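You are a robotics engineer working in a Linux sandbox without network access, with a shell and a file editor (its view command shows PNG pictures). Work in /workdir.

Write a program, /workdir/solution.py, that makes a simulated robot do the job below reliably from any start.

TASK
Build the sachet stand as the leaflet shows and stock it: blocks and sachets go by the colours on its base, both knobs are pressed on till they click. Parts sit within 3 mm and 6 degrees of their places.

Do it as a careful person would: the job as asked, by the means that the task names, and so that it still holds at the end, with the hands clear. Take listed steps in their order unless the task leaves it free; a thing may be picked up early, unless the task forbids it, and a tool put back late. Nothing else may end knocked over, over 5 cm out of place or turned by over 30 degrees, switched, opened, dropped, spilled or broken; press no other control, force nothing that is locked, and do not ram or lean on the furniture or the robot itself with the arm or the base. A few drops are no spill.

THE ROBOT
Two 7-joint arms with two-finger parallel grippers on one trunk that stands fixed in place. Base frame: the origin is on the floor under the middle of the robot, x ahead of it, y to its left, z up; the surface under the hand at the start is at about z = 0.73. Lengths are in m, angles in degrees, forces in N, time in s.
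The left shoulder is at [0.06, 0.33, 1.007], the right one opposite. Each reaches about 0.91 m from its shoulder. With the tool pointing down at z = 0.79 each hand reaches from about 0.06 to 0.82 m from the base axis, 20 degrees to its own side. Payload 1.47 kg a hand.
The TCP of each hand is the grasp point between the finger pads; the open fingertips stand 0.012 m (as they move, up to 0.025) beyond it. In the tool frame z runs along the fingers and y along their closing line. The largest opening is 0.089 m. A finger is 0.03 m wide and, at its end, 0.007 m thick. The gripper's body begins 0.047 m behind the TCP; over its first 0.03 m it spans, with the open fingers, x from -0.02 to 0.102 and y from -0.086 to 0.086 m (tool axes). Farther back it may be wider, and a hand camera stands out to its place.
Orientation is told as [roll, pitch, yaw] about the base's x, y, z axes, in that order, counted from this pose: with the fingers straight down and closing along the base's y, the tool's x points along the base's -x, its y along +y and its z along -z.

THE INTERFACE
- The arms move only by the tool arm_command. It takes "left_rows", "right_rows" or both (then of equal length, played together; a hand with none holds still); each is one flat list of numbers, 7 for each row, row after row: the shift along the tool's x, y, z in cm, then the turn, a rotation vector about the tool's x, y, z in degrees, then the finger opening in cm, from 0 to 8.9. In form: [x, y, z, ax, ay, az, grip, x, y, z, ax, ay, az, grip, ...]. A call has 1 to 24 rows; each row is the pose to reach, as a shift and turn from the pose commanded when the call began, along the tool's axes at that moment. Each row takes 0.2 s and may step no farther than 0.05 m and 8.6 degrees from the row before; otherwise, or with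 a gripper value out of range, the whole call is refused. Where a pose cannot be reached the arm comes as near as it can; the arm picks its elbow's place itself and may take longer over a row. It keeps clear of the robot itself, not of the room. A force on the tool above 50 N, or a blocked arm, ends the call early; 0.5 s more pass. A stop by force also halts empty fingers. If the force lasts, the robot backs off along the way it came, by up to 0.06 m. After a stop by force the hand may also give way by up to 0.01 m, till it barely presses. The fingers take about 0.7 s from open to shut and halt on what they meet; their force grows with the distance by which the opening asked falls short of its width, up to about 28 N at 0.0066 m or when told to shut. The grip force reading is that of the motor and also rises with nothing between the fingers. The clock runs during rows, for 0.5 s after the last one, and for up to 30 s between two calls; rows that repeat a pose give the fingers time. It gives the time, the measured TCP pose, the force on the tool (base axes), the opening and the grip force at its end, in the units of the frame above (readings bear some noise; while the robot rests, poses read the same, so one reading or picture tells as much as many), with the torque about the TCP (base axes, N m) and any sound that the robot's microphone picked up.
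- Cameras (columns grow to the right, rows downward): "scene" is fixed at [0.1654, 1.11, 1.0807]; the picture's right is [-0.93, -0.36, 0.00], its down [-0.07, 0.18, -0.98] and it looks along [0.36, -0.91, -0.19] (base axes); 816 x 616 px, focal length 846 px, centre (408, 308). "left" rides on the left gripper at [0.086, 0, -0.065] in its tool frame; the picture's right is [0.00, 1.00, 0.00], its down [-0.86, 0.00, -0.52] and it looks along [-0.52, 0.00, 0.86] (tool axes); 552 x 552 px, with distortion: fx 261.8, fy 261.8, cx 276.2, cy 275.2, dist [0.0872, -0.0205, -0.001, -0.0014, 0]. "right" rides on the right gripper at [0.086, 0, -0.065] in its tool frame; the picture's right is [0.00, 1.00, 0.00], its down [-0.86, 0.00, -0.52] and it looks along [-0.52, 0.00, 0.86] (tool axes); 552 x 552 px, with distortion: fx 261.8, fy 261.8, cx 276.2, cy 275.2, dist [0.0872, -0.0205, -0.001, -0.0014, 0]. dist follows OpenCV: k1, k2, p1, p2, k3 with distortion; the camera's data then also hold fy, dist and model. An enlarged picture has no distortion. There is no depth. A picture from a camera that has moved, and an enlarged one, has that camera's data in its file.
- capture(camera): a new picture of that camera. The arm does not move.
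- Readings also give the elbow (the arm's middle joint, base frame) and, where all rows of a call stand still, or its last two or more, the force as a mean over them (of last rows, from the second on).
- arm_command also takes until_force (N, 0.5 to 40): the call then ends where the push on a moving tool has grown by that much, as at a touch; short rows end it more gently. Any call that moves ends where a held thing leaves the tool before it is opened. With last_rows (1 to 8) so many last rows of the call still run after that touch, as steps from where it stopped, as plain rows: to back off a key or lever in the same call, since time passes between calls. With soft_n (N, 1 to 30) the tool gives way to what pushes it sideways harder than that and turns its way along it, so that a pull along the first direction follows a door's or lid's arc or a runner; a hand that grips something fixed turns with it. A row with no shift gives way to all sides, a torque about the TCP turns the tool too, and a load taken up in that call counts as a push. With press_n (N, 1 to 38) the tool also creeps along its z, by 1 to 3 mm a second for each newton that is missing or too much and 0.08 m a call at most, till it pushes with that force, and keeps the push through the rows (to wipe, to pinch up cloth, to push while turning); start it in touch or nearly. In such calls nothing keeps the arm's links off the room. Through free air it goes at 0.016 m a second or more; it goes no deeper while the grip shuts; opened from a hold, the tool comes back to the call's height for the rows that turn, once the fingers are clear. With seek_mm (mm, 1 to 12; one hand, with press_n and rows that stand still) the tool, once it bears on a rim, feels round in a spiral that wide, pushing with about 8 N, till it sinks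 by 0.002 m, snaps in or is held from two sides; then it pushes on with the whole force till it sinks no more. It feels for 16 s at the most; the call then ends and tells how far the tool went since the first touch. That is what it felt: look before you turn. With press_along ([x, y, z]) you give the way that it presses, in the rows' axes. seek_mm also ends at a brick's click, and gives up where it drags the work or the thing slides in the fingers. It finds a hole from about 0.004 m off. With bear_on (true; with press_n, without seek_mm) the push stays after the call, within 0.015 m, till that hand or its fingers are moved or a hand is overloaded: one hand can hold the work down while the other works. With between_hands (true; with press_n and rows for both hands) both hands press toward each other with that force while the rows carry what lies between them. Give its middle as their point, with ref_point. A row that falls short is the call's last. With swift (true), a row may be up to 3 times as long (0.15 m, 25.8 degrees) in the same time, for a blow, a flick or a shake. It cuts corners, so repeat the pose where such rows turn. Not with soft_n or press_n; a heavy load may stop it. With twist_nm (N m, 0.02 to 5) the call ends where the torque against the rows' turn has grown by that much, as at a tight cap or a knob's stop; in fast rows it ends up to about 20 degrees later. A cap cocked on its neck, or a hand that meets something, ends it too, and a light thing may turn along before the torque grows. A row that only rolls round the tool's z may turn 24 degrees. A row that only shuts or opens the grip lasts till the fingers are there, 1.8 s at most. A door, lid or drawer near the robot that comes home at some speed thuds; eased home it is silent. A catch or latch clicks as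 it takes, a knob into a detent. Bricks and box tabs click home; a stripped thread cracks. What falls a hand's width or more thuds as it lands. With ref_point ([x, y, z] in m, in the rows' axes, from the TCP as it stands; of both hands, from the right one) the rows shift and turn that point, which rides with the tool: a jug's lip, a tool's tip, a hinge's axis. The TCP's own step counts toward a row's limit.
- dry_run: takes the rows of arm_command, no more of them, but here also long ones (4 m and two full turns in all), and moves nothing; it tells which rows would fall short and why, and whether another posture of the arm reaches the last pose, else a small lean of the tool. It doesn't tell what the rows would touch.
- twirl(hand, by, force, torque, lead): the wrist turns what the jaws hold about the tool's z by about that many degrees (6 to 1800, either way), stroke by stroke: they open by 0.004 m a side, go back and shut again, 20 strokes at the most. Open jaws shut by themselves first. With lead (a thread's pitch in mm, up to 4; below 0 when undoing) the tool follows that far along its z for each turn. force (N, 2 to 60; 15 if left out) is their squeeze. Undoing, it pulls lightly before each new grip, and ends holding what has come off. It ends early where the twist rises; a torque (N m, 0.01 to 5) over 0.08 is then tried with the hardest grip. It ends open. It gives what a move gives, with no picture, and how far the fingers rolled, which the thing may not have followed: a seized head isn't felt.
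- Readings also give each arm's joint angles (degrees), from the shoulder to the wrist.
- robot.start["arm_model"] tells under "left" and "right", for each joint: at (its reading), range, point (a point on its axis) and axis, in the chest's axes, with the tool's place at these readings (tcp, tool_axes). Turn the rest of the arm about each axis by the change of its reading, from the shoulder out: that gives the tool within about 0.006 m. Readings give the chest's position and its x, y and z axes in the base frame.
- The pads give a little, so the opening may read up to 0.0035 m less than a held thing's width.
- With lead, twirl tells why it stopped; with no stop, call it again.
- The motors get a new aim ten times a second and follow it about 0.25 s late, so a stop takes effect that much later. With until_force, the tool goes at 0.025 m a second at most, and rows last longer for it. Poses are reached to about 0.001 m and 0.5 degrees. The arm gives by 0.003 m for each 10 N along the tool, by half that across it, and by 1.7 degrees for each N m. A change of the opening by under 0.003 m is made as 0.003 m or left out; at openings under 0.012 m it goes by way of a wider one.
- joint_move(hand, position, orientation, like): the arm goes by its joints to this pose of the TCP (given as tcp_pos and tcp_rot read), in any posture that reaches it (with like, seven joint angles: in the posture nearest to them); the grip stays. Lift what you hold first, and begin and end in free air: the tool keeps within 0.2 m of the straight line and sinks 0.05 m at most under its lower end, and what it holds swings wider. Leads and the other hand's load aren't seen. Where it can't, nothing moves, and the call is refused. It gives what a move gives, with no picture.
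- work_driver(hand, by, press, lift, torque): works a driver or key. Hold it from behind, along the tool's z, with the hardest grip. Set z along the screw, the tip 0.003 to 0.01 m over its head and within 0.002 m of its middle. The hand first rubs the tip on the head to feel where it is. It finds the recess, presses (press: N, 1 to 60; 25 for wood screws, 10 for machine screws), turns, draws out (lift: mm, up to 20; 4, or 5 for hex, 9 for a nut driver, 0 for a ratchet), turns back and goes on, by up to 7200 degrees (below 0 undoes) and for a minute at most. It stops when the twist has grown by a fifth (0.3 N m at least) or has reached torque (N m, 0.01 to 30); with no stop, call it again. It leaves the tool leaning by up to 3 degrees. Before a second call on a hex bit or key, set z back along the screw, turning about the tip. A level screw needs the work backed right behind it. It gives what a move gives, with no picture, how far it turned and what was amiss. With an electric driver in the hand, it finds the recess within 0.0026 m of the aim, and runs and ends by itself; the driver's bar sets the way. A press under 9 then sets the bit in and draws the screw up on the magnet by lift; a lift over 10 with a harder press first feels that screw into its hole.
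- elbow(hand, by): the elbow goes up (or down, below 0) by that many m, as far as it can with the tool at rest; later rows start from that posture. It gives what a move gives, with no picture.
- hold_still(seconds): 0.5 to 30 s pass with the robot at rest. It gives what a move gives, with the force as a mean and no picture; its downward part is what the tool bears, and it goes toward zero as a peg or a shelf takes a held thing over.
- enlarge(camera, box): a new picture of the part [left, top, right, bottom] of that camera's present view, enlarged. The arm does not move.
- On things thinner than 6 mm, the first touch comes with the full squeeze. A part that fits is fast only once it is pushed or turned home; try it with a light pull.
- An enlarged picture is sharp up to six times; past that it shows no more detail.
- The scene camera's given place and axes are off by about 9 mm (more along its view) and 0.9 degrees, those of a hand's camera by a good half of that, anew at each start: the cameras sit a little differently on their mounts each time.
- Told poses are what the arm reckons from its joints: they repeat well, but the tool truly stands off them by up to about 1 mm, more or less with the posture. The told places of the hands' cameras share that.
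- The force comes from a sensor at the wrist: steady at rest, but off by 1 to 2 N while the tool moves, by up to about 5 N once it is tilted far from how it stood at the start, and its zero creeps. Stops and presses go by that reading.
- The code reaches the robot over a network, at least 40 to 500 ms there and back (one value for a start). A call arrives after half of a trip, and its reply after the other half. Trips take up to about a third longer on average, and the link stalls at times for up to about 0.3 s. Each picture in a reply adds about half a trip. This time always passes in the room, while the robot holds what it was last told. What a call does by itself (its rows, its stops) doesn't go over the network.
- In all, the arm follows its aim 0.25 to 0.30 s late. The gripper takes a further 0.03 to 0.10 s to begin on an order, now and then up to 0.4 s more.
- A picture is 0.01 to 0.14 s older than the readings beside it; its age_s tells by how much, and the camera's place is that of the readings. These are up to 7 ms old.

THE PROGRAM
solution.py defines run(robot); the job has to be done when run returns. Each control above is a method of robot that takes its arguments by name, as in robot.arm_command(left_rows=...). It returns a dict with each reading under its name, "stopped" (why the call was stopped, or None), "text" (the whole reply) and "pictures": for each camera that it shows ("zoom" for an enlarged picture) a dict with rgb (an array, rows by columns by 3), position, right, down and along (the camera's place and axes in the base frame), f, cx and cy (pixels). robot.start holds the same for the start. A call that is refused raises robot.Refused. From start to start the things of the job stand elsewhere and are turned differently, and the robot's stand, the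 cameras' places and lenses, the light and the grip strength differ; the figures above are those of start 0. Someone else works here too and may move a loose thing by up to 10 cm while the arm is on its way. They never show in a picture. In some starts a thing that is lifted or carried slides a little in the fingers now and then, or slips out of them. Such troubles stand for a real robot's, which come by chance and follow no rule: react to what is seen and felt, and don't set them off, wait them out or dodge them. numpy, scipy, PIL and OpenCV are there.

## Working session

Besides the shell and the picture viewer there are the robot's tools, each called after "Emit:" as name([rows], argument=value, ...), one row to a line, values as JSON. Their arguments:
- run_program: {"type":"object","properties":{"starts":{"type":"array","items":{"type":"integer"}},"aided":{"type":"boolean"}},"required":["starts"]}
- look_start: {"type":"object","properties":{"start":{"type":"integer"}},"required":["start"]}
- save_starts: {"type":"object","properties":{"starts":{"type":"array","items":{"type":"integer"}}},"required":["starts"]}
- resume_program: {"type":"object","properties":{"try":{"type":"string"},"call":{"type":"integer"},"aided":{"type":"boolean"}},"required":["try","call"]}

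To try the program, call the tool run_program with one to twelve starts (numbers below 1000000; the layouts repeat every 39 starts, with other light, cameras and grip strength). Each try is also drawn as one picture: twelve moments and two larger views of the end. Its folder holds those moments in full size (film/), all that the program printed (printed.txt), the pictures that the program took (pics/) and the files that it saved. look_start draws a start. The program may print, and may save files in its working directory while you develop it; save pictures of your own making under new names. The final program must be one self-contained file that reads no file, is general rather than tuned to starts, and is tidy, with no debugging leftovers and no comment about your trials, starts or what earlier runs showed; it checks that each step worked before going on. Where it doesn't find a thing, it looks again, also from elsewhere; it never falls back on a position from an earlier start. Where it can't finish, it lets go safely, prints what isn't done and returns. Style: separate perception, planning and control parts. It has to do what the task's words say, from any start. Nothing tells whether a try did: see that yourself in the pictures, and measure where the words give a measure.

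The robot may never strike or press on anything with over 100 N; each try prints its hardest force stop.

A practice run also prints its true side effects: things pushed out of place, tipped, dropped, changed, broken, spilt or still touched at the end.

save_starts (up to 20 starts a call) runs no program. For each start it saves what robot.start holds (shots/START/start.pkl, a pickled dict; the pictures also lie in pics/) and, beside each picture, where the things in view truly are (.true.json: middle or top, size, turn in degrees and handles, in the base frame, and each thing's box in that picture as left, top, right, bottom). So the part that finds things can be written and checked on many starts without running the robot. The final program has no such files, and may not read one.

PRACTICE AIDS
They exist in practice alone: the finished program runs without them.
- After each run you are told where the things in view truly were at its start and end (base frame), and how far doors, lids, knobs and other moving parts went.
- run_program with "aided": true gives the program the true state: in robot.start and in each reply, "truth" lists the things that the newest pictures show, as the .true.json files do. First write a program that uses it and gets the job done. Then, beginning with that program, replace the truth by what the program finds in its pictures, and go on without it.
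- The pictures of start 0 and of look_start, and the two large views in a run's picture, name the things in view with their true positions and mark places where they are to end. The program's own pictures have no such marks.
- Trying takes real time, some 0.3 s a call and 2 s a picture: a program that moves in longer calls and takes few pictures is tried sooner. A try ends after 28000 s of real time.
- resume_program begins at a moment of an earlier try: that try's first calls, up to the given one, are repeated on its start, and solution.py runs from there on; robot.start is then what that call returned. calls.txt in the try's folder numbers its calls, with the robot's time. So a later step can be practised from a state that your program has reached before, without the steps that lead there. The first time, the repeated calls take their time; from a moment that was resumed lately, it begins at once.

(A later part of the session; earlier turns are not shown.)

```bash
cd /workdir && cat src/40_finding* src/45_scene*
```

```text
# ----------------------------------------------------------------------------
# Perception, part 2: finding parts on the table, and telling their colours.
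# ----------------------------------------------------------------------------

CELL = 2.0
GRID = np.stack(np.meshgrid(np.arange(260, 1020, CELL), np.arange(-560, 560, CELL), indexing="ij"), axis=-1)


class Thing(Body):
    """A part of the kit, where it is believed to be."""

    def __init__(self, kind, T, parent=None, colour=None):
        super().__init__(kind.shape, T, parent)
        self.kind, self.colour, self.home = kind, colour, None

    def __str__(self):
        return f"{self.colour} {self.kind.name}" if self.colour else self.kind.name


def tint_of(tone, table=0.0):
    return np.stack([tone[..., 0] - tone[..., 1], tone[..., 2] - tone[..., 1], tone[..., 1] - table], axis=-1)


def likeness(tint, name):
    """How much the tints look like the named one, from 0 to 1."""
    leeway = (0.35, 0.3, 1.5) if name in COLOURS else (0.14, 0.14, 0.5)
    return np.exp(-0.5 * (((tint - TINTS[name]) / leeway) ** 2).sum(-1))


def colour_at(views, points, bodies):
    """The kit colour that most of the visible points show, or None."""
    votes = np.zeros(len(COLOURS))
    for view in views:
        shown = points[view.shows(points, bodies)]
        if len(shown):
            tint = tint_of(lookup(view.tone, view.project(shown)[None])[0])[:, :2]
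            keys = np.array([TINTS[c][:2] for c in COLOURS])
            votes += ((unit(tint) @ unit(keys).T > 0.9) & (tint @ unit(keys).T > 0.35)).sum(0)
    return COLOURS[votes.argmax()] if votes.max() >= 5 and votes.max() > 0.7 * votes.sum() else None


def level(height):
    return np.dstack([GRID, np.full(GRID.shape[:2], TABLE + height)])


def cells_shown(view, height, bodies=()):
    coarse = level(height)[::4, ::4]
    shown = view.shows(coarse.reshape(-1, 3), bodies).reshape(coarse.shape[:2])
    return ndimage.binary_erosion(shown).repeat(4, 0).repeat(4, 1)


class Layer:
    """A picture laid flat on one level above the table, with the directions of its edges."""

    def __init__(self, view, height):
        self.shown = cells_shown(view, height)
        tone = lookup(view.tone, view.project(level(height)))
        wood = self.shown & (tone[..., 1] - tone[..., 2] > 0.15) & (tone[..., 0] > tone[..., 1] - 0.05)
        self.tint = tint_of(tone, np.median(tone[wood, 1]) if wood.any() else 4.7)
        on_table = ndimage.uniform_filter(wood.astype(float), 90) > 0.15 * ndimage.uniform_filter(self.shown * 1.0, 90)
        self.wood = wood
        self.shown &= on_table | (height == 0)
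        slope = np.gradient(tone, axis=0) + 1j * np.gradient(tone, axis=1)
        doubled = (slope ** 2).mean(2)
        size = np.abs(doubled) + 1e-9
        self.edges = (doubled / size * np.sqrt(size) / (np.sqrt(size) + 0.04) * self.shown).astype(np.complex64)

    def fit(self, points, tangents, yaws):
        """For each cell, how well the edges fit there at the best of the yaws, and that yaw."""
        size = [fft.next_fast_len(n + 70) for n in self.edges.shape]
        spectrum = fft.fft2(ndimage.gaussian_filter(self.edges, 0.7), size)
        lengthwise = np.abs(tangents[:, 0]) > np.abs(tangents[:, 1])
        weights = 1 / np.sqrt(np.where(lengthwise, lengthwise.sum(), (~lengthwise).sum()))
        weights /= weights.sum()
        best, which = np.full(self.edges.shape, -1.0), np.zeros(self.edges.shape)
        for yaw in yaws:
            turn = np.exp(1j * np.radians(yaw))
            at, way = (points @ [1, 1j, 0]) * turn / CELL, (tangents @ [1, 1j, 0]) * turn
            template = np.zeros(size, np.complex64)
            np.add.at(template, (np.rint(at.real).astype(int), np.rint(at.imag).astype(int)), -weights * way ** 2)
            score = fft.ifft2(spectrum * fft.fft2(template).conj()).real[:best.shape[0], :best.shape[1]]
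            which[score > best] = yaw
            best = np.maximum(best, score)
        return best, which


def sightings(view, kind, rest, tints, count=3):
    """The likeliest poses of a part that lies on the table like rest, as (score, pose, tint)."""
    top = apply(rest, kind.shape.corners)[:, 2].max()
    points, tangents = kind.shape.outline(apply(inv(rest), 1e4 * UP))
    points, tangents = apply(rest, points), tangents @ rest[:3, :3].T
    uppermost = (np.abs(tangents[:, 2]) < 0.2) & (points[:, 2] > top - 1)
    points, tangents = points[uppermost], tangents[uppermost]
    reach = np.linalg.norm(points[:, :2], axis=1).max()
    period = 180 if lean(rest) < 1 else 360
    yaws = [0] if kind is KNOB and lean(rest) < 1 else np.arange(0, period, np.degrees(5 / reach))
    layer = Layer(view, top)
    fit, yaw = layer.fit(points, tangents, yaws)
    found = []
    for tint in tints:
        paint = ndimage.gaussian_filter(likeness(layer.tint, tint), np.ptp(points[:, :2], axis=0).min() / CELL / 4)
        score = fit * (0.15 + paint)
        for _ in range(count):
            cell = np.unravel_index(score.argmax(), score.shape)
            found.append((score[cell], pose((*GRID[cell], TABLE), yaw[cell]) @ rest, tint))
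            score[np.linalg.norm(GRID - GRID[cell], axis=-1) < 15] = 0
    return found


def bare_table(views, things):
    """The cells of the table on which nothing stands but the known things."""
    shown = strange = 0
    for view in views:
        layer = Layer(view, 0)
        behind = ndimage.binary_dilation(layer.shown & ~cells_shown(view, 0, things), iterations=4)
        shown = shown + layer.shown
        strange = strange + (layer.shown & ~behind & ~(layer.wood & (likeness(layer.tint, "oak") > 0.2)))
    bare = ndimage.median_filter(strange < 0.4 * shown, 3)
    bare[:int(np.median(bare.argmax(0)[np.abs(GRID[0, :, 1]) < 300]))] = False
    return bare


def find_leaflet(views, base):
    """The room that the leaning leaflet behind the base takes up, or None if it does not show."""
    paper = np.zeros(GRID.shape[:2], bool)
    for view in views:
        layer = Layer(view, 0)
        paper |= layer.shown & (likeness(layer.tint, "paper") > 0.45) & (layer.tint[..., 2] > -0.12 - layer.tint[..., 1])
    paper &= GRID[..., 0] > base.T[0, 3] + 60
    labels, count = ndimage.label(ndimage.binary_opening(paper, np.ones((3, 3))))
    sizes = ndimage.sum(paper, labels, range(1, count + 1))
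    patch = np.isin(labels, 1 + np.flatnonzero(sizes > 600)) & (np.abs(GRID[..., 1] - base.T[1, 3]) < 380)
    columns = np.flatnonzero(patch.any(0))
    if len(columns) < 30:
        return None
    x, y = GRID[patch.argmax(0)[columns], columns].T
    slopes = np.radians(np.arange(-25, 25.1, 1))
    ahead = x * np.cos(slopes)[:, None] + y * np.sin(slopes)[:, None]
    foot = np.percentile(ahead, 8, axis=1)
    best = (np.abs(ahead - foot[:, None]) < 4).sum(1).argmax()
    T = pose((0, 0, TABLE), np.degrees(slopes[best])) @ shift(foot[best])
    side = apply(inv(T), np.c_[x, y, x])[:, 1]
    wedge = [(a, b, z) for a, z in ((0, 0), (0, 6), (165, 260), (260, 260), (260, 0)) for b in (side.min() - 15, side.max() + 15)]
    return Body(Shape([wedge]), T)
# ----------------------------------------------------------------------------
# Perception, part 3: the scene as it is believed to be, and bringing it up to date.
# ----------------------------------------------------------------------------

ON_TABLE = (3, 3, 0.2, 0.05, 0.05, 3)
IN_RACK = (1.0, 0.6, 0.1, 2.0, 0.2, 0.7)
IN_FINGERS = (2.0, 0.8, 2.0, 0.5, 2.5, 0.5)
SLIDES = ((0, 0), (-3, 0), (4, 0), (9, 0), (16, 0), (4, 9), (4, -9))
STAND_ERROR = (1.5, 1.5, 0, 0, 0, 0.6)
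ARM_ERROR = (1.0, 1.0, 1.0, 0.15, 0.15, 0.15)
MOUNT_ERROR = (5, 5, 5, 0.7, 0.7, 0.7)
CONTENTS = {PLATE_RACK: PLATE_SLOTS, SACHET_RACK: [(SACHET, T) for T in SACHET_SLOTS]}
SEEN = 0.45


def fit(views, bodies, spreads, searches=(), widths=(0.8, 0.4, 0.2)):
    """Fit the frames in spreads; each (frame, spans) of searches is first sought widely."""
    prepare(bodies, spreads)
    for frame, spans in searches:
        hunt(views, bodies, frame, spans)
        frame.prior = frame.T.copy()
    refine(views, bodies, widths)


def levelled(T):
    return pose((T[0, 3], T[1, 3], TABLE), heading(T))


def seen(body, least=SEEN):
    return body.seen >= 20 and body.support >= least


class Scene:
    def __init__(self):
        self.things, self.scenery = [], []
        self.bare = np.zeros(GRID.shape[:2], bool)

    @property
    def bodies(self):
        return self.things + self.scenery

    def all(self, kind, colour=None):
        return [t for t in self.things if t.kind is kind and colour in (None, t.colour)]

    @property
    def base(self):
        return self.all(BASE)[0]

    def without(self, *things):
        return [b for b in self.bodies if b not in things]

    def free_places(self, thing, near, count=3):
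        """Places of bare table with room for the thing and the fingers, as close to near as may be."""
        radius = np.linalg.norm(thing.shape.high[:2]) + 12
        roomy = CELL * ndimage.distance_transform_edt(self.bare)[::5, ::5] > radius
        points = np.c_[GRID[::5, ::5][roomy], np.full(roomy.sum(), TABLE + 4)]
        for body in self.without(thing):
            points = points[body.shape.distance(apply(inv(body.world), points)) > radius + 15]
        places = []
        while len(points) and len(places) < count:
            places.append(points[np.linalg.norm(points[:, :2] - near, axis=1).argmin()])
            points = points[np.linalg.norm(points - places[-1], axis=1) > 70]
        return [shift(x, y, TABLE) for x, y, _ in places]

    def identify(self, views, kind, colour=None):
        """Find one more part of that kind standing on the table and add it to the scene; None if there is none."""
        room, tried, best = Room(self.bodies), [], (0.0, None)
        found = [s for view in views for s in sightings(view, kind, np.eye(4), [colour or kind.tint], 4)]
        for score, T, _ in sorted(found, key=lambda s: -s[0]):
            if len(tried) == 6 or score < 0.12:
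                break
            if any(gap(T, other)[0] < 8 for other in tried) or room.buries(apply(T, kind.shape.middle)):
                continue
            tried.append(T)
            for turn in (0, 180) if kind is PLATE_RACK else (0,):
                thing = Thing(kind, T @ pose(yaw=turn), colour=colour)
                group = [thing] + [Thing(k, slot, thing) for k, slot in CONTENTS.get(kind, ())]
                fit(views, self.bodies + group, {thing: ON_TABLE}, [(thing, (9, 9, 0, 0, 0, 4))], widths=(1.0, 0.5))
                support = sum(t.matched for t in group) / max(sum(t.seen for t in group), 40)
                if support >= SEEN:
                    best = max(best, (support * (0.5 + score), group), key=lambda b: b[0])
        if best[1] is None:
            return None
        self.things += best[1]
        return best[1][0]

    def calibrate(self, views):
        """Find how the cameras sit on their mounts, from pictures of the base out of several directions."""
        base, mounts = self.base, list(dict.fromkeys(v.mount for v in views))
        wide = [v for v in views if v.focal[0] < 300]
        for view in wide:
            view.drift.T = np.eye(4)
        anchor = base.T.copy()
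        for view in wide:
            base.T = anchor.copy()
            fit([view], [base], {base: ON_TABLE}, [(base, (22, 22, 10, 0, 0, 3))] * 2, widths=(1.0,))
            view.drift.T = inv(view.tool) @ anchor @ inv(base.T) @ view.tool
        base.T = anchor
        for widths in ((1.0, 0.6), (0.5, 0.3, 0.2)):
            prepare([base], {base: (20, 20, 0.4, 0.05, 0.05, 5)})
            for mount in mounts:
                mount.prior, mount.spread = np.eye(4), np.array(MOUNT_ERROR, float)
            for view in views:
                view.drift.prior, view.drift.spread = np.eye(4), np.array(ARM_ERROR) / 2
            refine(wide if widths[0] == 1.0 else views, [base], widths)
        for mount in mounts:
            mount.loosen(FIXED)
        base.T = levelled(base.T)
        return seen(base)

    def locate(self, views, thing, reach=6.0):
        """Bring the pose of a part that waits on the table or in its rack up to date.  Tells whether it is there."""
        root = thing.chain[-1]
        spreads = {root: ON_TABLE, **({} if thing is root else {thing: IN_RACK})}
        before = {frame: frame.T.copy() for frame in spreads}
        fit(views, self.bodies, spreads, [(root, (reach, reach, 0, 0, 0, 4))])
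        if not seen(thing):
            for frame, T in before.items():
                frame.T = T
        return seen(thing)

    def read_colour(self, views, thing):
        """The colour of a sachet, from the upper part of its faces."""
        face = [(x, y, z) for x in range(-27, 28, 3) for y in (-4.5, 4.5) for z in range(46, 78, 3)]
        prepare(self.bodies, {})
        return colour_at(views, apply(thing.world, face), self.bodies)

    def read_dots(self, views):
        """The colours of the dots in the base's pockets."""
        prepare(self.bodies, {})
        dots = [np.vstack([circle(x, 0, r, POCKET_FLOOR, 8) for r in (3, 7)]) for x in POCKETS]
        return [colour_at(views, apply(self.base.world, dot), self.without(self.base)) for dot in dots]

    def fit_stand(self, views, drift, mover, spread, starts, spans):
        """Fit the stand and the arms' drifts, and then whatever rides on the frame mover as well.

        The views of the watching arm place the stand; those of the working arm, whose drift is given, follow.
        """
        base, bodies = self.base, self.bodies
        frame = [t for t in self.things if t.parent is base and t.kind is not SACHET and t is not mover]
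        prepare(bodies, {base: STAND_ERROR, mover: spread, **{t: t.kind.slack for t in frame}})
        for view in views:
            view.drift.prior, view.drift.spread = np.eye(4), np.array(ARM_ERROR)
        for thing in self.things:
            thing.sought = thing is base or thing in frame
            thing.prior = thing.home if thing in frame else thing.prior
        steady = [v for v in views if v.drift is not drift]
        hunt(steady, bodies, base, (4, 4, 0, 0, 0, 1), 2, pull=0.03)
        refine(steady, bodies, (0.8, 0.4))
        hunt([v for v in views if v not in steady], bodies, drift, (2.5, 2.5, 2, 0, 0, 0), 2, pull=0.1)
        refine(views, bodies, (0.6, 0.3))
        for thing in self.things:
            thing.sought |= mover in thing.chain
        hunt_from(views, bodies, mover, starts, spans)
        refine(views, bodies, (0.4, 0.2))

    def measure(self, views, load):
        """Fit the stand and the held part, which may have slid in the fingers.  Tells whether that shows."""
        hold = load.parent
        down = -hold.world[2, :3] * [1, 0, 1]
        starts = [hold.T @ shift(*(slid * down)) @ pose(pitch=turn) for slid, turn in SLIDES]
        wobble = (0, 0, 0, 2.5 * (load.kind is SACHET), 0, 0)
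        self.fit_stand(views, hold.parent, hold, np.add(IN_FINGERS, wobble), starts, np.add((5, 0, 5, 0, 5, 0), wobble))
        return seen(load)

    def inspect(self, views, drift, thing):
        """Fit a part that has been let go on the stand.  Tells whether it shows."""
        starts = [thing.T, raised(thing.T, thing.kind.entry)]
        self.fit_stand(views, drift, thing, (1, 1, 2, 2, 1, 1), starts, (2, 2, 4, 4, 2, 0))
        return seen(thing)
```

```bash
cd /workdir && cat src/50_kin* src/55_plan* src/58_leaf*
```

```text
# ----------------------------------------------------------------------------
# Planning, part 1: what an arm can reach.
# ----------------------------------------------------------------------------

TOOL_DOWN = np.diag([-1.0, 1.0, -1.0, 1.0])
STRAIGHT_ELBOW = 22.0


def tool_pose(xyz, yaw=0.0, pitch=0.0, roll=0.0):
    return pose(xyz, yaw, pitch, roll) @ TOOL_DOWN


class Arm:
    """The kinematic model of one arm."""

    def __init__(self, model, chest):
        self.zero = np.array(model["at"], float)
        self.low, self.high = np.array(model["range"], float).T
        self.points = apply(chest, 1000 * np.array(model["point"]))
        self.axes = unit(np.array(model["axis"]) @ chest[:3, :3].T)
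        self.tool = shift(*apply(chest, 1000 * np.array(model["tcp"])))
        self.tool[:3, :3] = Rotation.from_matrix(chest[:3, :3] @ np.array(model["tool_axes"]).T).as_matrix()
        self.shoulder, self.wrist = self.points[0], apply(inv(self.tool), self.points[5])
        self.length = np.linalg.norm(np.diff(self.points[[0, 3, 5]], axis=0), axis=1).sum()

    def forward(self, joints):
        """The tool's pose and its Jacobian (mm and degrees for each degree)."""
        turns = Rotation.from_rotvec(self.axes * (joints - self.zero)[:, None], degrees=True).as_matrix()
        R, t = np.eye(3), np.zeros(3)
        points, axes = np.zeros((7, 3)), np.zeros((7, 3))
        for k, (turn, point, axis) in enumerate(zip(turns, self.points, self.axes)):
            points[k], axes[k] = R @ point + t, R @ axis
            R = R @ turn
            t = points[k] - R @ point
        T = shift(*(R @ self.tool[:3, 3] + t))
        T[:3, :3] = R @ self.tool[:3, :3]
        return T, np.vstack([np.radians(np.cross(axes, T[:3, 3] - points)).T, axes.T])

    def step_to(self, joints, goal, rounds=12):
        """The joints for goal that lie nearest to the given ones, or None."""
        joints = np.array(joints, float)
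        for _ in range(rounds):
            T, J = self.forward(joints)
            turn = np.degrees(cv2.Rodrigues(goal[:3, :3] @ T[:3, :3].T)[0].ravel())
            miss = np.r_[goal[:3, 3] - T[:3, 3], turn]
            if np.abs(miss).max() < 0.2:
                return joints
            step = J.T @ np.linalg.solve(J @ J.T + 1e-3 * np.eye(6), miss)
            joints += step * min(1.0, 25 / np.abs(step).max())
        return None

    def slack(self, joints):
        """Degrees left to the nearest end of a joint; a straight elbow counts as one."""
        return min((joints - self.low).min(), (self.high - joints).min(), joints[3] - STRAIGHT_ELBOW)

    def spare_reach(self, goals):
        """Millimetres by which the wrist could go farther from the shoulder, for one tool pose or many."""
        shoulder = np.einsum("...ji,...j->...i", goals[..., :3, :3], self.shoulder - goals[..., :3, 3])
        aside = np.hypot(shoulder[..., 0], shoulder[..., 1]) - np.hypot(*self.wrist[:2])
        return self.length - np.hypot(aside, shoulder[..., 2] - self.wrist[2])

    def forearm(self, goal):
        """Points along the wrist and the forearm with the tool at goal."""
        shoulder = apply(inv(goal), self.shoulder)
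        wrist = apply(goal, np.r_[np.hypot(*self.wrist[:2]) * unit(shoulder[:2]), self.wrist[2]])
        return wrist + np.arange(0, 200, 40)[:, None] * unit(self.shoulder - wrist)

    def pulled_in(self, goal, spare):
        """The goal, moved level toward the shoulder until the arm has that much reach to spare."""
        inward = unit((self.shoulder - goal[:3, 3]) * [1, 1, 0])
        for _ in range(4):
            goal = shift(*(inward * max(0.0, spare - self.spare_reach(goal)))) @ goal
        return goal

    def posture(self, goal, swing=0.0):
        """Joints for goal with the elbow up, or swung aside by about that angle; None if out of reach."""
        if self.spare_reach(goal) < 3:
            return None
        way = goal[:3, 3] - 200 * goal[:3, 2] - self.shoulder
        azimuth = np.degrees(np.arctan2(way[1], way[0])) * self.axes[0, 2]
        joints = np.array([azimuth - swing, 15.0, 1.3 * swing, 95.0, 0.0, 75.0, 0.0])
        T, J = self.forward(joints)
        joints[6] = np.sign(J[3:, 6] @ T[:3, 2]) * untwist(inv(T) @ goal)[5]
        T = self.forward(joints)[0]
        for s in (0.34, 0.67, 1.0):
            joints = self.step_to(joints, blend(T, goal, s))
            if joints is None:
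                return None
        joints[6] = wrap(joints[6])
        return joints

    def easy_posture(self, goal, slack=10.0):
        """Joints for goal that keep at least that far from their ends, or None."""
        for swing in (0, -25, 25, -50, 50):
            joints = self.posture(goal, swing)
            if joints is not None and self.slack(joints) >= slack:
                return joints
        return None

    def follow(self, joints, path):
        """The joints at the end of a path of poses and the least slack on the way."""
        T, least = self.forward(joints)[0], self.slack(joints)
        for goal in path:
            length, angle = gap(T, goal)
            count = int(max(length / 60, angle / 25)) + 1
            for k in range(count):
                joints = self.step_to(joints, blend(T, goal, (k + 1) / count))
                if joints is None:
                    return None, -np.inf
                least = min(least, self.slack(joints))
                if least < 0:
                    return None, least
            T = goal
        return joints, least
# ----------------------------------------------------------------------------
# Planning, part 2: free room, routes and grasps.
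# ----------------------------------------------------------------------------

ARM_RADIUS = 60.0
HOVER = 25.0


class Room:
    """The table and the bodies on it as they stand now, for measuring clearances."""

    def __init__(self, bodies):
        self.bodies = list(bodies)
        self.backs = [inv(b.world) for b in self.bodies]
        self.bounds = np.array([(b.corners.min(0), b.corners.max(0)) for b in self.bodies]).reshape(-1, 2, 3)

    def clearance(self, shape, T, limit):
        """How far the shape at T keeps from the bodies, up to limit."""
        corners = apply(T, shape.corners)
        near = ((self.bounds[:, 0] < corners.max(0) + limit) & (self.bounds[:, 1] > corners.min(0) - limit)).all(1)
        for k in np.flatnonzero(near):
            other, relative = self.bodies[k].shape, self.backs[k] @ T
            limit = other.nearest(apply(relative, shape.wire), limit)
            limit = shape.nearest(apply(inv(relative), other.wire), limit) if limit > 0 else limit
            if limit <= 0:
                break
        return limit

    def buries(self, point):
        """Whether the point lies within one of the bodies."""
        return any(b.shape.distance(apply(back, [point]))[0] < 0 for b, back in zip(self.bodies, self.backs))

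    def spares(self, arm, T):
        """Whether the wrist and the forearm keep off everything with the tool at T."""
        points = arm.forearm(T)
        return points[:, 2].min() > TABLE + ARM_RADIUS and all(
            body.shape.nearest(apply(back, points), ARM_RADIUS) >= ARM_RADIUS
            for body, back, (_, high) in zip(self.bodies, self.backs, self.bounds)
            if high[2] + ARM_RADIUS > points[:, 2].min())

    def free(self, pieces, poses, margin, floor=1.0):
        """Whether the pieces (shape, pose in the tool) keep off the bodies and the table at all tool poses."""
        return all(apply(T @ offset, shape.corners)[:, 2].min() >= TABLE + floor
                   and self.clearance(shape, T @ offset, margin) >= margin
                   for shape, offset in pieces for T in poses)


def line(A, B, step=12.0):
    length, angle = gap(A, B)
    count = int(max(length / step, angle / 8)) + 1
    return [blend(A, B, k / count) for k in range(1, count + 1)]


def sweep(A, B, turn):
    """Poses from A to B that turn about the vertical by turn, so that an upright load stays upright."""
    unturned = pose(yaw=-turn) @ B
    count = int(max(np.linalg.norm(B[:3, 3] - A[:3, 3]) / 30, (abs(turn) + gap(A, unturned)[1]) / 8)) + 1
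    poses = []
    for s in np.arange(1, count + 1) / count:
        T = pose(yaw=s * turn) @ blend(A, unturned, s)
        T[:3, 3] = (1 - s) * A[:3, 3] + s * B[:3, 3]
        poses.append(T)
    return poses


def route(arm, room, pieces, start, joints, goal):
    """A path of tool poses that rises, crosses over everything and comes down to goal; or None."""
    R = goal[:3, :3] @ start[:3, :3].T
    turn = np.degrees(np.arctan2(R[1, 0] - R[0, 1], R[0, 0] + R[1, 1]))
    tight = [max(0.2, min(room.clearance(s, T @ offset, 8.0) for s, offset in pieces) - 1.0) for T in (start, goal)]
    lowest = min(start[2, 3], goal[2, 3])
    for way in (turn, turn - np.copysign(360, turn)):
        for level in np.arange(lowest, 1140, 25.0):
            A, B = (arm.pulled_in(raised(T, level - T[2, 3]), 25) if level > T[2, 3] + 1 else T for T in (start, goal))
            across = [arm.pulled_in(T, 25) for T in sweep(A, B, way)[:-1]] + [B]
            if not (room.free(pieces, across[len(across) // 2::-1] + across[len(across) // 2:], 22, 45)
                    and room.free(pieces, line(start, A), tight[0]) and room.free(pieces, line(B, goal), tight[1])
                    and all(room.spares(arm, T) for T in across)):
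                continue
            path = ([A] if A is not start else []) + across + ([goal] if B is not goal else [])
            if arm.follow(joints, path[::2] + path[-1:])[1] > 4:
                return path
            break
    return None


class Grasp:
    """A way to hold a part: the tool's pose in the part's frame, and what speaks against it."""

    def __init__(self, kind, T, width, bite, cost):
        self.kind, self.T, self.width, self.bite, self.cost = kind, T, width, bite, cost

    def possible(self):
        """Whether the part fits under the gripper's body and between its links."""
        return Room([Body(self.kind.shape, np.eye(4))]).clearance(gripper_shape(self.width + 8, False), self.T, 6) >= 5.9

    def backed_off(self, by):
        return self.T @ shift(z=-by)


@functools.lru_cache(maxsize=None)
def grasps(kind):
    shape, found = kind.shape, []
    for axis, asides, bites in kind.grips:
        axis = np.array(axis)
        side = np.cross(UP, axis)
        width = round(float(np.ptp(shape.corners @ axis)), 1)
        cells = np.mgrid[-shape.radius:shape.radius:1.0, 0.5:shape.high[2]:1.0].reshape(2, -1).T @ [side, UP]
        section = cells[shape.distance(cells + (0 if kind is SACHET else width / 2 - 1) * axis) < 0]
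        centre = section.mean(0)
        for angle, aside in itertools.product(np.radians([*range(-60, 65, 5), *range(75, 300, 15)]),
                                              {sign * a for a in asides for sign in (1, -1)}):
            z = np.sin(angle) * side - np.cos(angle) * UP
            x = np.cross(axis, z)
            strip = section[np.abs((section - centre) @ x - aside) < 15] - centre
            for bite in bites if len(strip) else ():
                tip = (strip @ z).min() + bite
                held = strip[(strip @ z < tip) & (strip @ z > tip - 40)]
                cost = 250 / len(held) + abs(held.mean(0) @ side) / 25 + (min(abs(np.degrees(angle)), 60) / 22) ** 2
                for sign in (1, -1):
                    T = shift(*(centre + aside * x + (tip - fingertip(width)) * z))
                    T[:3, :3] = np.c_[sign * x, sign * axis, z]
                    found.append(Grasp(kind, T, width, bite, cost))
    return found


def strain(spare):
    """The cost of working with so little reach to spare."""
    return np.where(spare < 5, np.inf, (np.clip(70 - spare, 0, None) / 30) ** 2 + 25 / np.maximum(spare, 5))


def approach(room, grasp, T, openings):
    """The best of the openings for coming to the part at T or leaving it, and the cost of the squeeze."""
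    best = None, np.inf
    poses = [T @ grasp.backed_off(by) for by in np.linspace(0, grasp.bite + 12, 4)]
    if apply(poses[0], gripper_shape(grasp.width).corners)[:, 2].min() < TABLE + 1.2:
        return best
    for opening, cost in openings:
        opening = min(opening, FULLY_OPEN)
        least = 6.0
        for P in poses:
            least = room.clearance(gripper_shape(opening), P, least) if least >= 0.4 else least
        cost += ((6 - least) / 4) ** 2 if least >= 0.4 else np.inf
        best = min(best, (opening, cost), key=lambda b: b[1])
        if least >= 6:
            break
    return best


def pick_openings(grasp):
    return [(grasp.width + 18, 0.0), (grasp.width + 11, 0.4), (grasp.width + 7, 1.5)]


def release_openings(grasp):
    return [(grasp.width + 12, 0.0), (grasp.width + 7, 0.2)]


def upright(T, pivot):
    """The pose without its lean, turned about the point that high on the part."""
    return pose(apply(T, pivot * UP), heading(T)) @ shift(z=-pivot)


class Transfer:
    """How one hand takes a part to its seat."""

    def __init__(self, hand, grasp, source, lift, seat, cost):
        self.hand, self.grasp, self.source, self.lift, self.seat, self.cost = hand, grasp, source, lift, seat, cost
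        self.opening = self.release = None
        self.drop = 0.0


def plan_transfer(hands, room, kind, sources, lift, seats):
    """The cheapest Transfer from one of the sources (pose, cost) to one of the seats, or None."""
    options = grasps(kind)
    tools, costs = np.array([g.T for g in options]), np.array([g.cost for g in options])
    table = []
    for hand, (source, extra), seat in itertools.product(hands, sources, seats):
        take, put = (np.minimum(hand.arm.spare_reach(T @ tools), hand.arm.spare_reach(raised(T, up) @ tools))
                     for T, up in ((source, lift), (seat, kind.entry + 8)))
        downward = np.maximum((source @ tools)[:, 2, 2], (seat @ tools)[:, 2, 2]) < -0.45
        total = np.where(downward, extra + costs + strain(take) + strain(put), np.inf)
        table += [(total[k], k, hand, source, seat) for k in np.flatnonzero(np.isfinite(total))]
    table.sort(key=lambda row: row[0])
    best, picks, puts = None, {}, {}
    for cost, k, hand, source, seat in table:
        if best and cost >= best.cost:
            break
        grasp = options[k]
        if not grasp.possible:
            continue
        if (k, id(source)) not in picks:
            picks[k, id(source)] = approach(room, grasp, source, pick_openings(grasp))
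        opening, squeeze = picks[k, id(source)]
        if opening is None:
            continue
        if (k, id(seat)) not in puts:
            puts[k, id(seat)] = letting_go(room, grasp, seat)
        release, drop, pinch = puts[k, id(seat)]
        plan = Transfer(hand, grasp, source, lift, seat, cost + squeeze + pinch)
        if release is None or (best and plan.cost >= best.cost):
            continue
        plan.opening, plan.release, plan.drop = opening, release, drop
        plan.cost += wrist_cost(room, plan)
        if np.isfinite(plan.cost) and (not best or plan.cost < best.cost):
            best = plan
    return best


def letting_go(room, grasp, seat):
    """The opening for letting go at the seat, how far above it that has to be, and the cost."""
    for drop in (0, 3, 7) if grasp.kind is RAIL else (0,):
        opening, cost = approach(room, grasp, raised(seat, drop), release_openings(grasp))
        if opening is not None:
            return opening, drop, cost + drop / 8
    return None, 0, np.inf


def wrist_cost(room, plan):
    """The cost of coming near the joints' ends, infinite where the arm cannot do it."""
    arm, cost = plan.hand.arm, 0.0
    partner = Room([Body(gripper_shape(FULLY_OPEN), plan.hand.partner.berth)])
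    for T, up in ((plan.source, plan.lift), (plan.seat, plan.grasp.kind.entry + 8)):
        if partner.clearance(gripper_shape(FULLY_OPEN), raised(T, 80) @ plan.grasp.T, 40) < 40:
            return np.inf
        joints = arm.easy_posture(T @ plan.grasp.T) if room.spares(arm, T @ plan.grasp.T) else None
        if joints is None or arm.follow(joints, [raised(T, up) @ plan.grasp.T])[1] < 6:
            return np.inf
        cost += max(0.0, abs(joints[6]) - 110) / 40
    return cost
# ----------------------------------------------------------------------------
# Planning, part 3: the leaflet's steps, and where to look from.
# ----------------------------------------------------------------------------

class Step:
    """One part to be fitted: its place on the base, and the earlier steps whose parts receive it."""

    def __init__(self, kind, T, colour=None, rests_on=(), span=30.0):
        self.kind, self.T, self.colour, self.rests_on, self.span = kind, T, colour, list(rests_on), span
        self.thing = None

    def __str__(self):
        return f"{self.colour} {self.kind.name}" if self.colour else self.kind.name

    @property
    def contacts(self):
        """The two points, in the seat's frame, where the part's foot first meets the stand."""
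        return np.array([(-self.span, 0, self.kind.entry), (self.span, 0, self.kind.entry)], float)

    def seat(self, base):
        """Where the part has to go, given how the parts that receive it stand."""
        if not self.rests_on:
            return base.world @ self.T
        ends = (self.rests_on[0], self.rests_on[-1])
        a, b = (apply(inv(self.T) @ end.thing.T @ inv(end.T) @ self.T, point) for end, point in zip(ends, self.contacts))
        yaw = np.degrees(np.arctan2(b[1] - a[1], b[0] - a[0]))
        return base.world @ self.T @ pose((*(a + b)[:2] / 2, 0), yaw)

    def nearest_turn(self, seat, T):
        """The turn about its upright axis that takes the part at T nearest to the seat's heading."""
        yaw = heading(inv(seat) @ T)
        return pose(yaw=yaw if self.kind is KNOB else 180 * round(yaw / 180))


def leaflet_steps(dots):
    blocks = [Step(BLOCK, pose((x, 0, POCKET_FLOOR), 90), colour) for x, colour in zip(POCKETS, dots)]
    sachets = [Step(SACHET, block.T @ shift(0, y, 4), block.colour, [block]) for block in blocks for y in (13.5, -13.5)]
    boards = [Step(BOARD, pose((x, 0, 6), 90)) for x in (-105, 105)]
    rails = [Step(RAIL, shift(0, y, 16), None, boards, 105) for y in (42, -42)]
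    bar = Step(BAR, shift(0, 0, 141), None, boards, 105)
    knobs = [Step(KNOB, board.T @ shift(z=147), None, [board], 7) for board in boards]
    return [*blocks, *sachets, *boards, *rails, bar, *knobs, Step(SIGN, shift(0, 0, 145), None, [bar], 45)]


def aimed(target, distance, yaw, pitch):
    """The tool pose of that yaw and pitch whose camera looks at the target from that far."""
    T = tool_pose((0, 0, 0), yaw, pitch)
    return shift(*(np.asarray(target) - apply(T @ CAMERA, distance * UP))) @ T


def outward(arm):
    return np.sign(arm.shoulder[1])


def overhead(arm, x, y):
    """A pose for looking straight down on that place of the table."""
    bearing = np.degrees(np.arctan2(y - arm.shoulder[1], x - arm.shoulder[0]))
    return arm.pulled_in(aimed((x, y, TABLE), 440, 180 + bearing / 2, 25), 30)


def calibration_poses(arm, base):
    target = base.middle
    bearing = np.degrees(np.arctan2(*(target - arm.shoulder)[1::-1]))
    return [arm.pulled_in(aimed(target, 390, bearing + outward(arm) * turn, pitch), 30)
            for turn, pitch in ((95, 8), (180, 25), (265, 8))]


def watch_pose(arm, base):
    """Where the idle hand waits: beside the stand, out of the way, with its camera on it."""
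    for azimuth in range(50, 95, 5):
        T = aimed(base.middle + 145 * UP, 445, -outward(arm) * azimuth, -37)
        if (T @ CAMERA)[0, 3] > 300:
            break
    return arm.pulled_in(T, 30)
```

```bash
cd /workdir && cat src/70_control* src/90_task*
```

```text
# ----------------------------------------------------------------------------
# Control: one hand with its camera and its force sensor.
# ----------------------------------------------------------------------------

class Trouble(Exception):
    """A step did not go as planned."""


class Lost(Trouble):
    """A thing is not where it was believed to be."""

    def __init__(self, thing, how):
        super().__init__(f"the {thing} {how}")
        self.thing = thing


class Hand:
    def __init__(self, robot, side, readings):
        self.robot, self.side, self.readings = robot, side, readings
        chest = shift(*(1000 * np.array(readings["chest position"])))
        chest[:3, :3] = np.array(readings["chest axes"]).T
        self.arm = Arm(readings["arm_model"][side], chest)
        self.mount, self.tool = Frame(), Frame()
        self.drift = Frame(parent=self.tool)
        self.hold, self.load = Frame(parent=self.drift), None
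        self.lens = View(readings["pictures"][side], self.mount)
        self.opening, self.heard = min(self.width, FULLY_OPEN), ""
        self.partner = self.berth = None
        self.sync(self.lens)
        self.aim = self.T

    def read(self, name):
        return np.array(self.readings[f"{self.side}_{name}"], float)

    @property
    def told(self):
        roll, pitch, yaw = self.read("tcp_rot")
        return tool_pose(1000 * self.read("tcp_pos"), yaw, pitch, roll)

    @property
    def T(self):
        return self.tool.T

    @property
    def joints(self):
        return self.read("joint angles")

    @property
    def width(self):
        return 1000 * float(self.read("grip_width"))

    def body(self, camera=True):
        return Body(gripper_shape(round(self.width), True, camera), self.drift.world)

    @property
    def pieces(self):
        """The shapes that move with the tool, and their poses in it."""
        pieces = [(gripper_shape(round(max(self.width, self.opening))), np.eye(4))]
        return pieces + ([(self.load.shape, self.hold.T @ self.load.T)] if self.load else [])

    def sync(self, view):
        """Take the tool's pose from the place of its camera."""
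        self.tool.T = view.told.copy()
        self.offset = self.T[:3, 3] - self.told[:3, 3]

    def note(self, reply):
        self.readings.update(reply)
        self.heard = str(reply.get("heard", ""))
        self.tool.T = shift(*self.offset) @ self.told

    def picture(self, points=None):
        """The whole picture, or the enlarged part of it around the points; None if these are out of view."""
        if points is None:
            return self.robot.capture(camera=self.side)["pictures"][self.side]
        self.lens.told = self.drift.world
        pixels = self.lens.project(points)
        low, high = (pixels.min(0) - 6).clip(0, self.lens.size), (pixels.max(0) + 6).clip(0, self.lens.size)
        if (high - low).min() < 10:
            return None
        half = max((high - low).max() / 2, self.lens.size[0] / 12)
        middle = ((low + high) / 2).clip(half, self.lens.size - half)
        region = [int(round(v)) for v in (*(middle - half), *(middle + half))]
        return self.robot.enlarge(camera=self.side, box=region)["pictures"]["zoom"]

    def play(self, poses, **options):
        """One call that goes through the poses.  Returns why it ended early, or None."""
        rows = []
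        for T in poses:
            v = untwist(inv(self.aim) @ T)
            rows += [*(v[:3] / 10), *v[3:], self.opening / 10]
        reply = self.robot.arm_command(**{f"{self.side}_rows": [float(v) for v in rows]}, **options)
        self.note(reply)
        early = reply["stopped"] or next((key for key in reply if "out of reach" in key), None)
        if early:
            passed = [blend(A, B, s) for A, B in zip([self.aim, *poses], poses) for s in (0.25, 0.5, 0.75, 1)]
            poses = [min(passed, key=lambda T: sum(gap(T, self.T)))]
        # The joints stick and slip about their aim, so only a share of a small miss is taken as lasting.
        length, angle = gap(poses[-1], self.T)
        self.aim = blend(poses[-1], self.T, 0.3 if length < 1.3 and angle < 0.5 else 1.0)
        return early

    def move(self, *path, step=35.0, rest=0, **options):
        """Go along straight lines through the poses.  Returns why it ended early, or None."""
        poses, T = [], self.aim
        for goal in path:
            length, angle = gap(T, goal)
            count = int(max(length / step, angle / 7.5) - 1e-6) + 1
            poses += [blend(T, goal, (k + 1) / count) for k in range(count)]
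            T = goal
        poses += [T] * rest
        while poses:
            count = 1
            while count < min(24, len(poses)) and gap(self.aim, poses[count])[1] < 170:
                count += 1
            length, angle = gap(self.aim, poses[0])
            if length > 48 or angle > 8.4:
                poses.insert(0, blend(self.aim, poses[0], 1 / np.ceil(max(length / 35, angle / 7.5))))
                continue
            early = self.play(poses[:count], **options)
            if early:
                return early
            poses = poses[count:]
        return None

    def go(self, *path, **options):
        early = self.move(*path, **options)
        if early:
            raise Trouble(f"the {self.side} arm did not get there ({early})")

    def press(self, force):
        """Push straight down for a moment.  Tells whether a click was heard."""
        self.play([self.aim] * 8, press_n=force, press_along=[float(v) for v in -self.T[2, :3]])
        return "snap" in self.heard or "click" in self.heard

    def swing(self, goal, joints):
        """Go by the joints to goal, in the given posture.  Tells whether the robot did it."""
        roll, pitch, yaw = Rotation.from_matrix((goal @ TOOL_DOWN)[:3, :3]).as_euler("xyz", degrees=True)
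        try:
            self.note(self.robot.joint_move(
                hand=self.side, position=[float(v) / 1000 for v in goal[:3, 3] - self.offset],
                orientation=[float(roll), float(pitch), float(yaw)], like=[float(v) for v in joints]))
        except self.robot.Refused:
            return False
        self.aim = self.T
        return gap(self.T, goal)[0] < 10

    def grip(self, opening):
        self.opening = float(np.clip(opening, 0, FULLY_OPEN))
        self.play([self.aim] * 2)

    def take(self, thing, T):
        """Note that the thing now rides in the fingers, at T in the tool's frame."""
        self.load, self.hold.T = thing, np.eye(4)
        thing.parent, thing.T = self.hold, T

    def drop(self, parent=None):
        """Note that the held thing now stands by itself."""
        self.load.attach(parent)
        self.load = None

    def pose_for(self, T):
        """The tool pose that brings the held thing to T."""
        return T @ inv(self.drift.T @ self.hold.T @ self.load.T)
# ----------------------------------------------------------------------------
# The job.
# ----------------------------------------------------------------------------

HIGH = 1050.0
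KIT = [(PLATE_RACK, None, 1), (SACHET_RACK, None, 1), *((BLOCK, c, 1) for c in COLOURS), (BAR, None, 1), (KNOB, None, 2)]
SPIRAL = [(0.6 + 0.14 * k) * np.array([np.cos(2.4 * k + 0.9), np.sin(2.4 * k + 0.9)]) for k in range(9)]


class Builder:
    def __init__(self, robot):
        readings = dict(robot.start)
        self.hands = left, right = [Hand(robot, side, readings) for side in ("left", "right")]
        left.partner, right.partner = right, left
        self.scene, self.steps = Scene(), []

    def look(self, hand, points=None, drift=None):
        """A list with the hand's view, enlarged around the points if any are given."""
        picture = hand.picture(points)
        if picture is None:
            return []
        view = View(picture, hand.mount, drift)
        hand.sync(view)
        view.screens = [hand.body(camera=False), hand.partner.body()]
        return [view]

    def look_twice(self, hand, *regions):
        """Views of each region from the working hand and from the other, which also shows the whole stand."""
        stand, other = apply(self.scene.base.world, box(-130, 130, -60, 60, 0, 100)), hand.partner
        views = self.look(other, np.vstack([stand, *regions]), other.drift)
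        for k, points in enumerate(regions):
            views += self.look(hand, points, hand.drift)
            views += self.look(other, points, other.drift) if k or len(regions) == 1 else []
        return views

    def travel(self, hand, goal, rest=1):
        """Take the hand to goal over everything; an empty hand also gets an easy posture."""
        room = Room(self.scene.without(hand.load) + [hand.partner.body()])
        path = route(hand.arm, room, hand.pieces, hand.T, hand.joints, goal)
        if not hand.load:
            easy = hand.arm.easy_posture(goal, 5)
            end = hand.arm.follow(hand.joints, path[::2] + path[-1:])[0] if path else None
            if easy is not None and (end is None or np.abs(end - easy).max() > 60):
                self.unwind(hand, goal)
                path = route(hand.arm, room, hand.pieces, hand.T, hand.joints, goal)
        if path is None:
            raise Trouble(f"the {hand.side} arm has no free way")
        hand.drift.T = np.eye(4)
        hand.go(*path, rest=rest)

    def unwind(self, hand, goal):
        """Rise, and swing into an easy posture over goal."""
        start, end = (hand.arm.pulled_in(raised(T, max(0.0, HIGH - T[2, 3])), 30) for T in (hand.T, goal))
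        if hand.T[2, 3] < HIGH - 10:
            hand.move(start)
        joints = hand.arm.easy_posture(end, 5)
        if joints is not None:
            hand.swing(end, joints)

    def stand_by(self, hand):
        if gap(hand.T, hand.berth)[0] > 25:
            self.travel(hand, hand.berth)
        if hand.opening < FULLY_OPEN:
            hand.grip(FULLY_OPEN)

    def survey(self):
        scene, views = self.scene, []
        for hand in self.hands:
            self.unwind(hand, overhead(hand.arm, 620, 200 * outward(hand.arm)))
        for hand in self.hands:
            views += self.look(hand)
        if not any(scene.identify([view], BASE) for view in views):
            raise Trouble("the base is not to be found")
        above, around = list(views), []
        for hand in self.hands:
            hand.berth = watch_pose(hand.arm, scene.base)
        self.stand_by(self.hands[1])
        for hand in self.hands:
            for k, T in enumerate(calibration_poses(hand.arm, scene.base)):
                self.travel(hand, T)
                around += self.look(hand) + self.look(hand, apply(scene.base.T, 1.1 * BASE.shape.corners))
                above += around[-2:-1] if k == 1 else []
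            self.stand_by(hand)
            around += self.look(hand) + self.look(hand, apply(scene.base.T, 1.1 * BASE.shape.corners))
        if not scene.calibrate(views + around):
            raise Trouble("the cameras do not agree on the base")
        for kind, colour, count in KIT:
            for _ in range(count):
                scene.identify(above, kind, colour)
        leaflet = find_leaflet(above, scene.base)
        scene.scenery += [leaflet] if leaflet else []
        scene.bare = bare_table(above, scene.things)
        for sachet in scene.all(SACHET):
            sachet.colour = scene.read_colour(views + around, sachet)
        self.steps = leaflet_steps(scene.read_dots(around))

    def plan(self, step):
        """The part to take for the step, and how."""
        base, best = self.scene.base, (None, None)
        seats = [step.seat(base) @ pose(yaw=turn) for turn in step.kind.turns]
        for thing in self.scene.all(step.kind, step.colour):
            if thing.parent is base:
                continue
            plan = plan_transfer(self.hands, Room(self.scene.without(thing)), thing.kind, sources(thing), lift_for(thing), seats)
            if plan and (best[1] is None or plan.cost < best[1].cost - 0.5):
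                best = thing, plan
        if best[0] is None:
            raise Trouble(f"no hand can fetch the {step}")
        return best

    def pick(self, thing, plan):
        hand, grasp = plan.hand, plan.grasp
        self.stand_by(hand.partner)
        hand.opening = plan.opening
        bias = inv(sources(thing)[0][0]) @ plan.source
        self.travel(hand, hand.arm.pulled_in(plan.source @ grasp.backed_off(grasp.bite + 55), 8))
        for back in (grasp.bite + 14, 0):
            around = apply(thing.world, box(*np.c_[thing.shape.low - 12, thing.shape.high + 12].ravel()))
            if not self.scene.locate(self.look(hand, around), thing, 8 if back else 3):
                raise Lost(thing, "is not where it was")
            source = sources(thing)[0][0] @ bias
            if back:
                hand.go(source @ grasp.backed_off(back), step=20, rest=1)
        hand.go(source @ grasp.backed_off(grasp.bite + 8), source @ grasp.T, step=5, until_force=7)
        hand.grip(0)
        if abs(hand.width - grasp.width) > 3:
            hand.grip(plan.opening)
            raise Lost(thing, "was not between the fingers")
        hand.take(thing, inv(grasp.T))
        hand.go(raised(hand.aim, plan.lift), step=5, until_force=15)

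    def measure(self, hand, step, close):
        """Look at the held part and its seat with both cameras.  Returns the seat, turned like the part."""
        thing, seat = hand.load, step.seat(self.scene.base)
        if hand.width < 1.5:
            raise Lost(thing, "slipped out of the fingers")
        whole = np.vstack([thing.corners, apply(seat, step.contacts)])
        spots = [apply(seat, point + box(-22, 22, -22, 22, -12, 25)) for point in step.contacts]
        spots = [np.vstack(spots)] if step.span < 50 else spots
        self.scene.measure(self.look_twice(hand, whole, *(spots if close else ())), thing)
        seat = step.seat(self.scene.base)
        return seat @ step.nearest_turn(seat, thing.world)

    def lower(self, hand, seat, top, bottom):
        """Bring the held part down on its seat till it bears.  Returns how high above the seat it is then."""
        heights, entry = [top], hand.load.kind.entry
        while heights[-1] > bottom:
            heights.append(max(bottom, heights[-1] - (3.5 if bottom + 10 < heights[-1] < entry - 3 else 1.0)))
        hand.move(*(hand.pose_for(raised(seat, h)) for h in heights), until_force=5)
        return (inv(seat) @ hand.load.world)[2, 3]

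    def insert(self, step, plan):
        hand, kind = plan.hand, step.kind
        thing, bottom = hand.load, plan.drop or -3.5
        enough = 7 if kind is KNOB else plan.drop + 2
        self.travel(hand, hand.arm.pulled_in(hand.pose_for(raised(plan.seat, kind.entry + HOVER)), 8))
        seat = self.measure(hand, step, False)
        hand.move(*(hand.pose_for(raised(seat, kind.entry + h)) for h in (12, 4.5)), step=5, rest=1, until_force=6)
        for way in (1, -1, 1.4):
            seat = self.measure(hand, step, True)
            height = self.lower(hand, seat, kind.entry + 3, bottom)
            for aside in SPIRAL:
                if height < enough:
                    break
                height = self.lower(hand, seat @ shift(*(way * kind.feel * aside)), height - 0.5, bottom)
            if height < enough:
                return
            hand.go(*(hand.pose_for(raised(seat, kind.entry + h)) for h in (7, 4.5)), step=8, rest=1)
        raise Trouble(f"the {thing} does not go in")

    def release(self, step, plan):
        hand, base = plan.hand, self.scene.base
        thing = hand.load
        turn = step.nearest_turn(step.seat(base), thing.world)
        hand.grip(plan.release)
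        thing.attach(base, step.seat(base) @ turn)
        hand.load, step.thing, thing.home = None, thing, step.T @ turn
        hand.go(hand.aim @ shift(z=-plan.grasp.bite - 12), step=10, rest=1)
        self.scene.inspect(self.look_twice(hand, thing.corners), hand.drift, thing)

    def press_home(self, hand, knob):
        """Press a knob down with the shut fingertips till it clicks."""
        hand.grip(0)
        tips = apply(hand.drift.world, rectangle(0, 0, 14, 6, fingertip(0)))
        tip = tips[tips[:, 2] < tips[:, 2].min() + 1.5].mean(0)
        touch = shift(*(apply(knob.world, knob.shape.high[2] * UP) - tip)) @ hand.T
        hand.go(raised(touch, 12), raised(touch, 4), step=10)
        hand.move(raised(touch, -8), step=1, until_force=4)
        clicked = any(hand.press(force) for force in (22, 30, 38))
        hand.opening = 40.0
        hand.go(raised(touch, 8), raised(touch, 25), step=5, rest=1)
        self.scene.inspect(self.look_twice(hand, knob.corners), hand.drift, knob)
        return clicked

    def fit_part(self, step):
        thing, plan = self.plan(step)
        self.pick(thing, plan)
        self.insert(step, plan)
        self.release(step, plan)
        if step.kind is KNOB:
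            print("clicked", self.press_home(plan.hand, thing))

    def set_down(self, plan):
        """Stand the held part on the table."""
        hand = plan.hand
        self.travel(hand, hand.pose_for(raised(plan.seat, HOVER)))
        hand.move(hand.pose_for(raised(plan.seat, 8)), step=4, until_force=4)
        hand.move(hand.pose_for(raised(plan.seat, -4)), step=1, until_force=4)
        hand.grip(plan.release)
        hand.load.attach(None, plan.seat)
        hand.load = None
        hand.go(hand.aim @ shift(z=-plan.grasp.bite - 12), step=10)

    def bring_knobs_near(self):
        """Fetch the knobs that the finished frame would bar the way to."""
        scene, base = self.scene, self.scene.base
        frame = [Body(s.kind.shape, base.T @ s.T) for s in self.steps if s.kind not in (KNOB, SIGN)]
        later = Room([*frame, *scene.scenery, base, *scene.all(PLATE_RACK), *scene.all(SACHET_RACK)])
        seats = [base.T @ s.T @ pose(yaw=turn) for s in self.steps if s.kind is KNOB for turn in KNOB.turns]

        def within_reach(T):
            plan = plan_transfer(self.hands, later, KNOB, [(T, 0.0)], 20, seats)
            print("  knob later", T[:2, 3], plan and plan.cost)
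            return plan is not None and plan.cost < 7

        for knob in sorted(scene.all(KNOB), key=lambda k: k.T[0, 3]):
            if within_reach(levelled(knob.T)):
                continue
            for place in filter(within_reach, scene.free_places(knob, (450, knob.T[1, 3]), 6)):
                places = [place @ pose(yaw=turn) for turn in KNOB.turns]
                plan = plan_transfer(self.hands, Room(scene.without(knob)), KNOB, sources(knob), 20, places)
                if plan:
                    self.pick(knob, plan)
                    self.set_down(plan)
                    break

    def find_again(self, thing):
        x, y, _ = thing.middle
        self.scene.things.remove(thing)
        views = []
        for hand in self.hands:
            hand.load = None
            self.stand_by(hand)
        for hand in self.hands:
            self.travel(hand, overhead(hand.arm, x, y))
            views += self.look(hand)
            self.stand_by(hand)
            views += self.look(hand)
        if not self.scene.identify(views, thing.kind, thing.colour):
            raise Trouble(f"the {thing} is not to be found")

    def build(self):
        for step in self.steps:
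            while step.thing is None:
                try:
                    if step is self.steps[len(POCKETS)]:
                        self.bring_knobs_near()
                    self.fit_part(step)
                    print(f"fitted: {step}")
                except Lost as lost:
                    print(lost)
                    self.find_again(lost.thing)
        for hand in self.hands:
            self.stand_by(hand)


def sources(thing):
    """The poses in which the fingers may take the thing, with their costs."""
    if thing.parent is None:
        return [(levelled(thing.world), 0.0)]
    T = upright(thing.world, thing.shape.high[2] - 15)
    return [(T, 0.0)] + [(T @ shift(z=26) @ pose(roll=r) @ shift(z=-26), 2.0) for r in (-3, 3) if thing.kind is SACHET]


def lift_for(thing):
    return 36.0 if thing.kind is SACHET else 20.0


def run(robot):
    builder = Builder(robot)
    builder.survey()
    builder.build()
```

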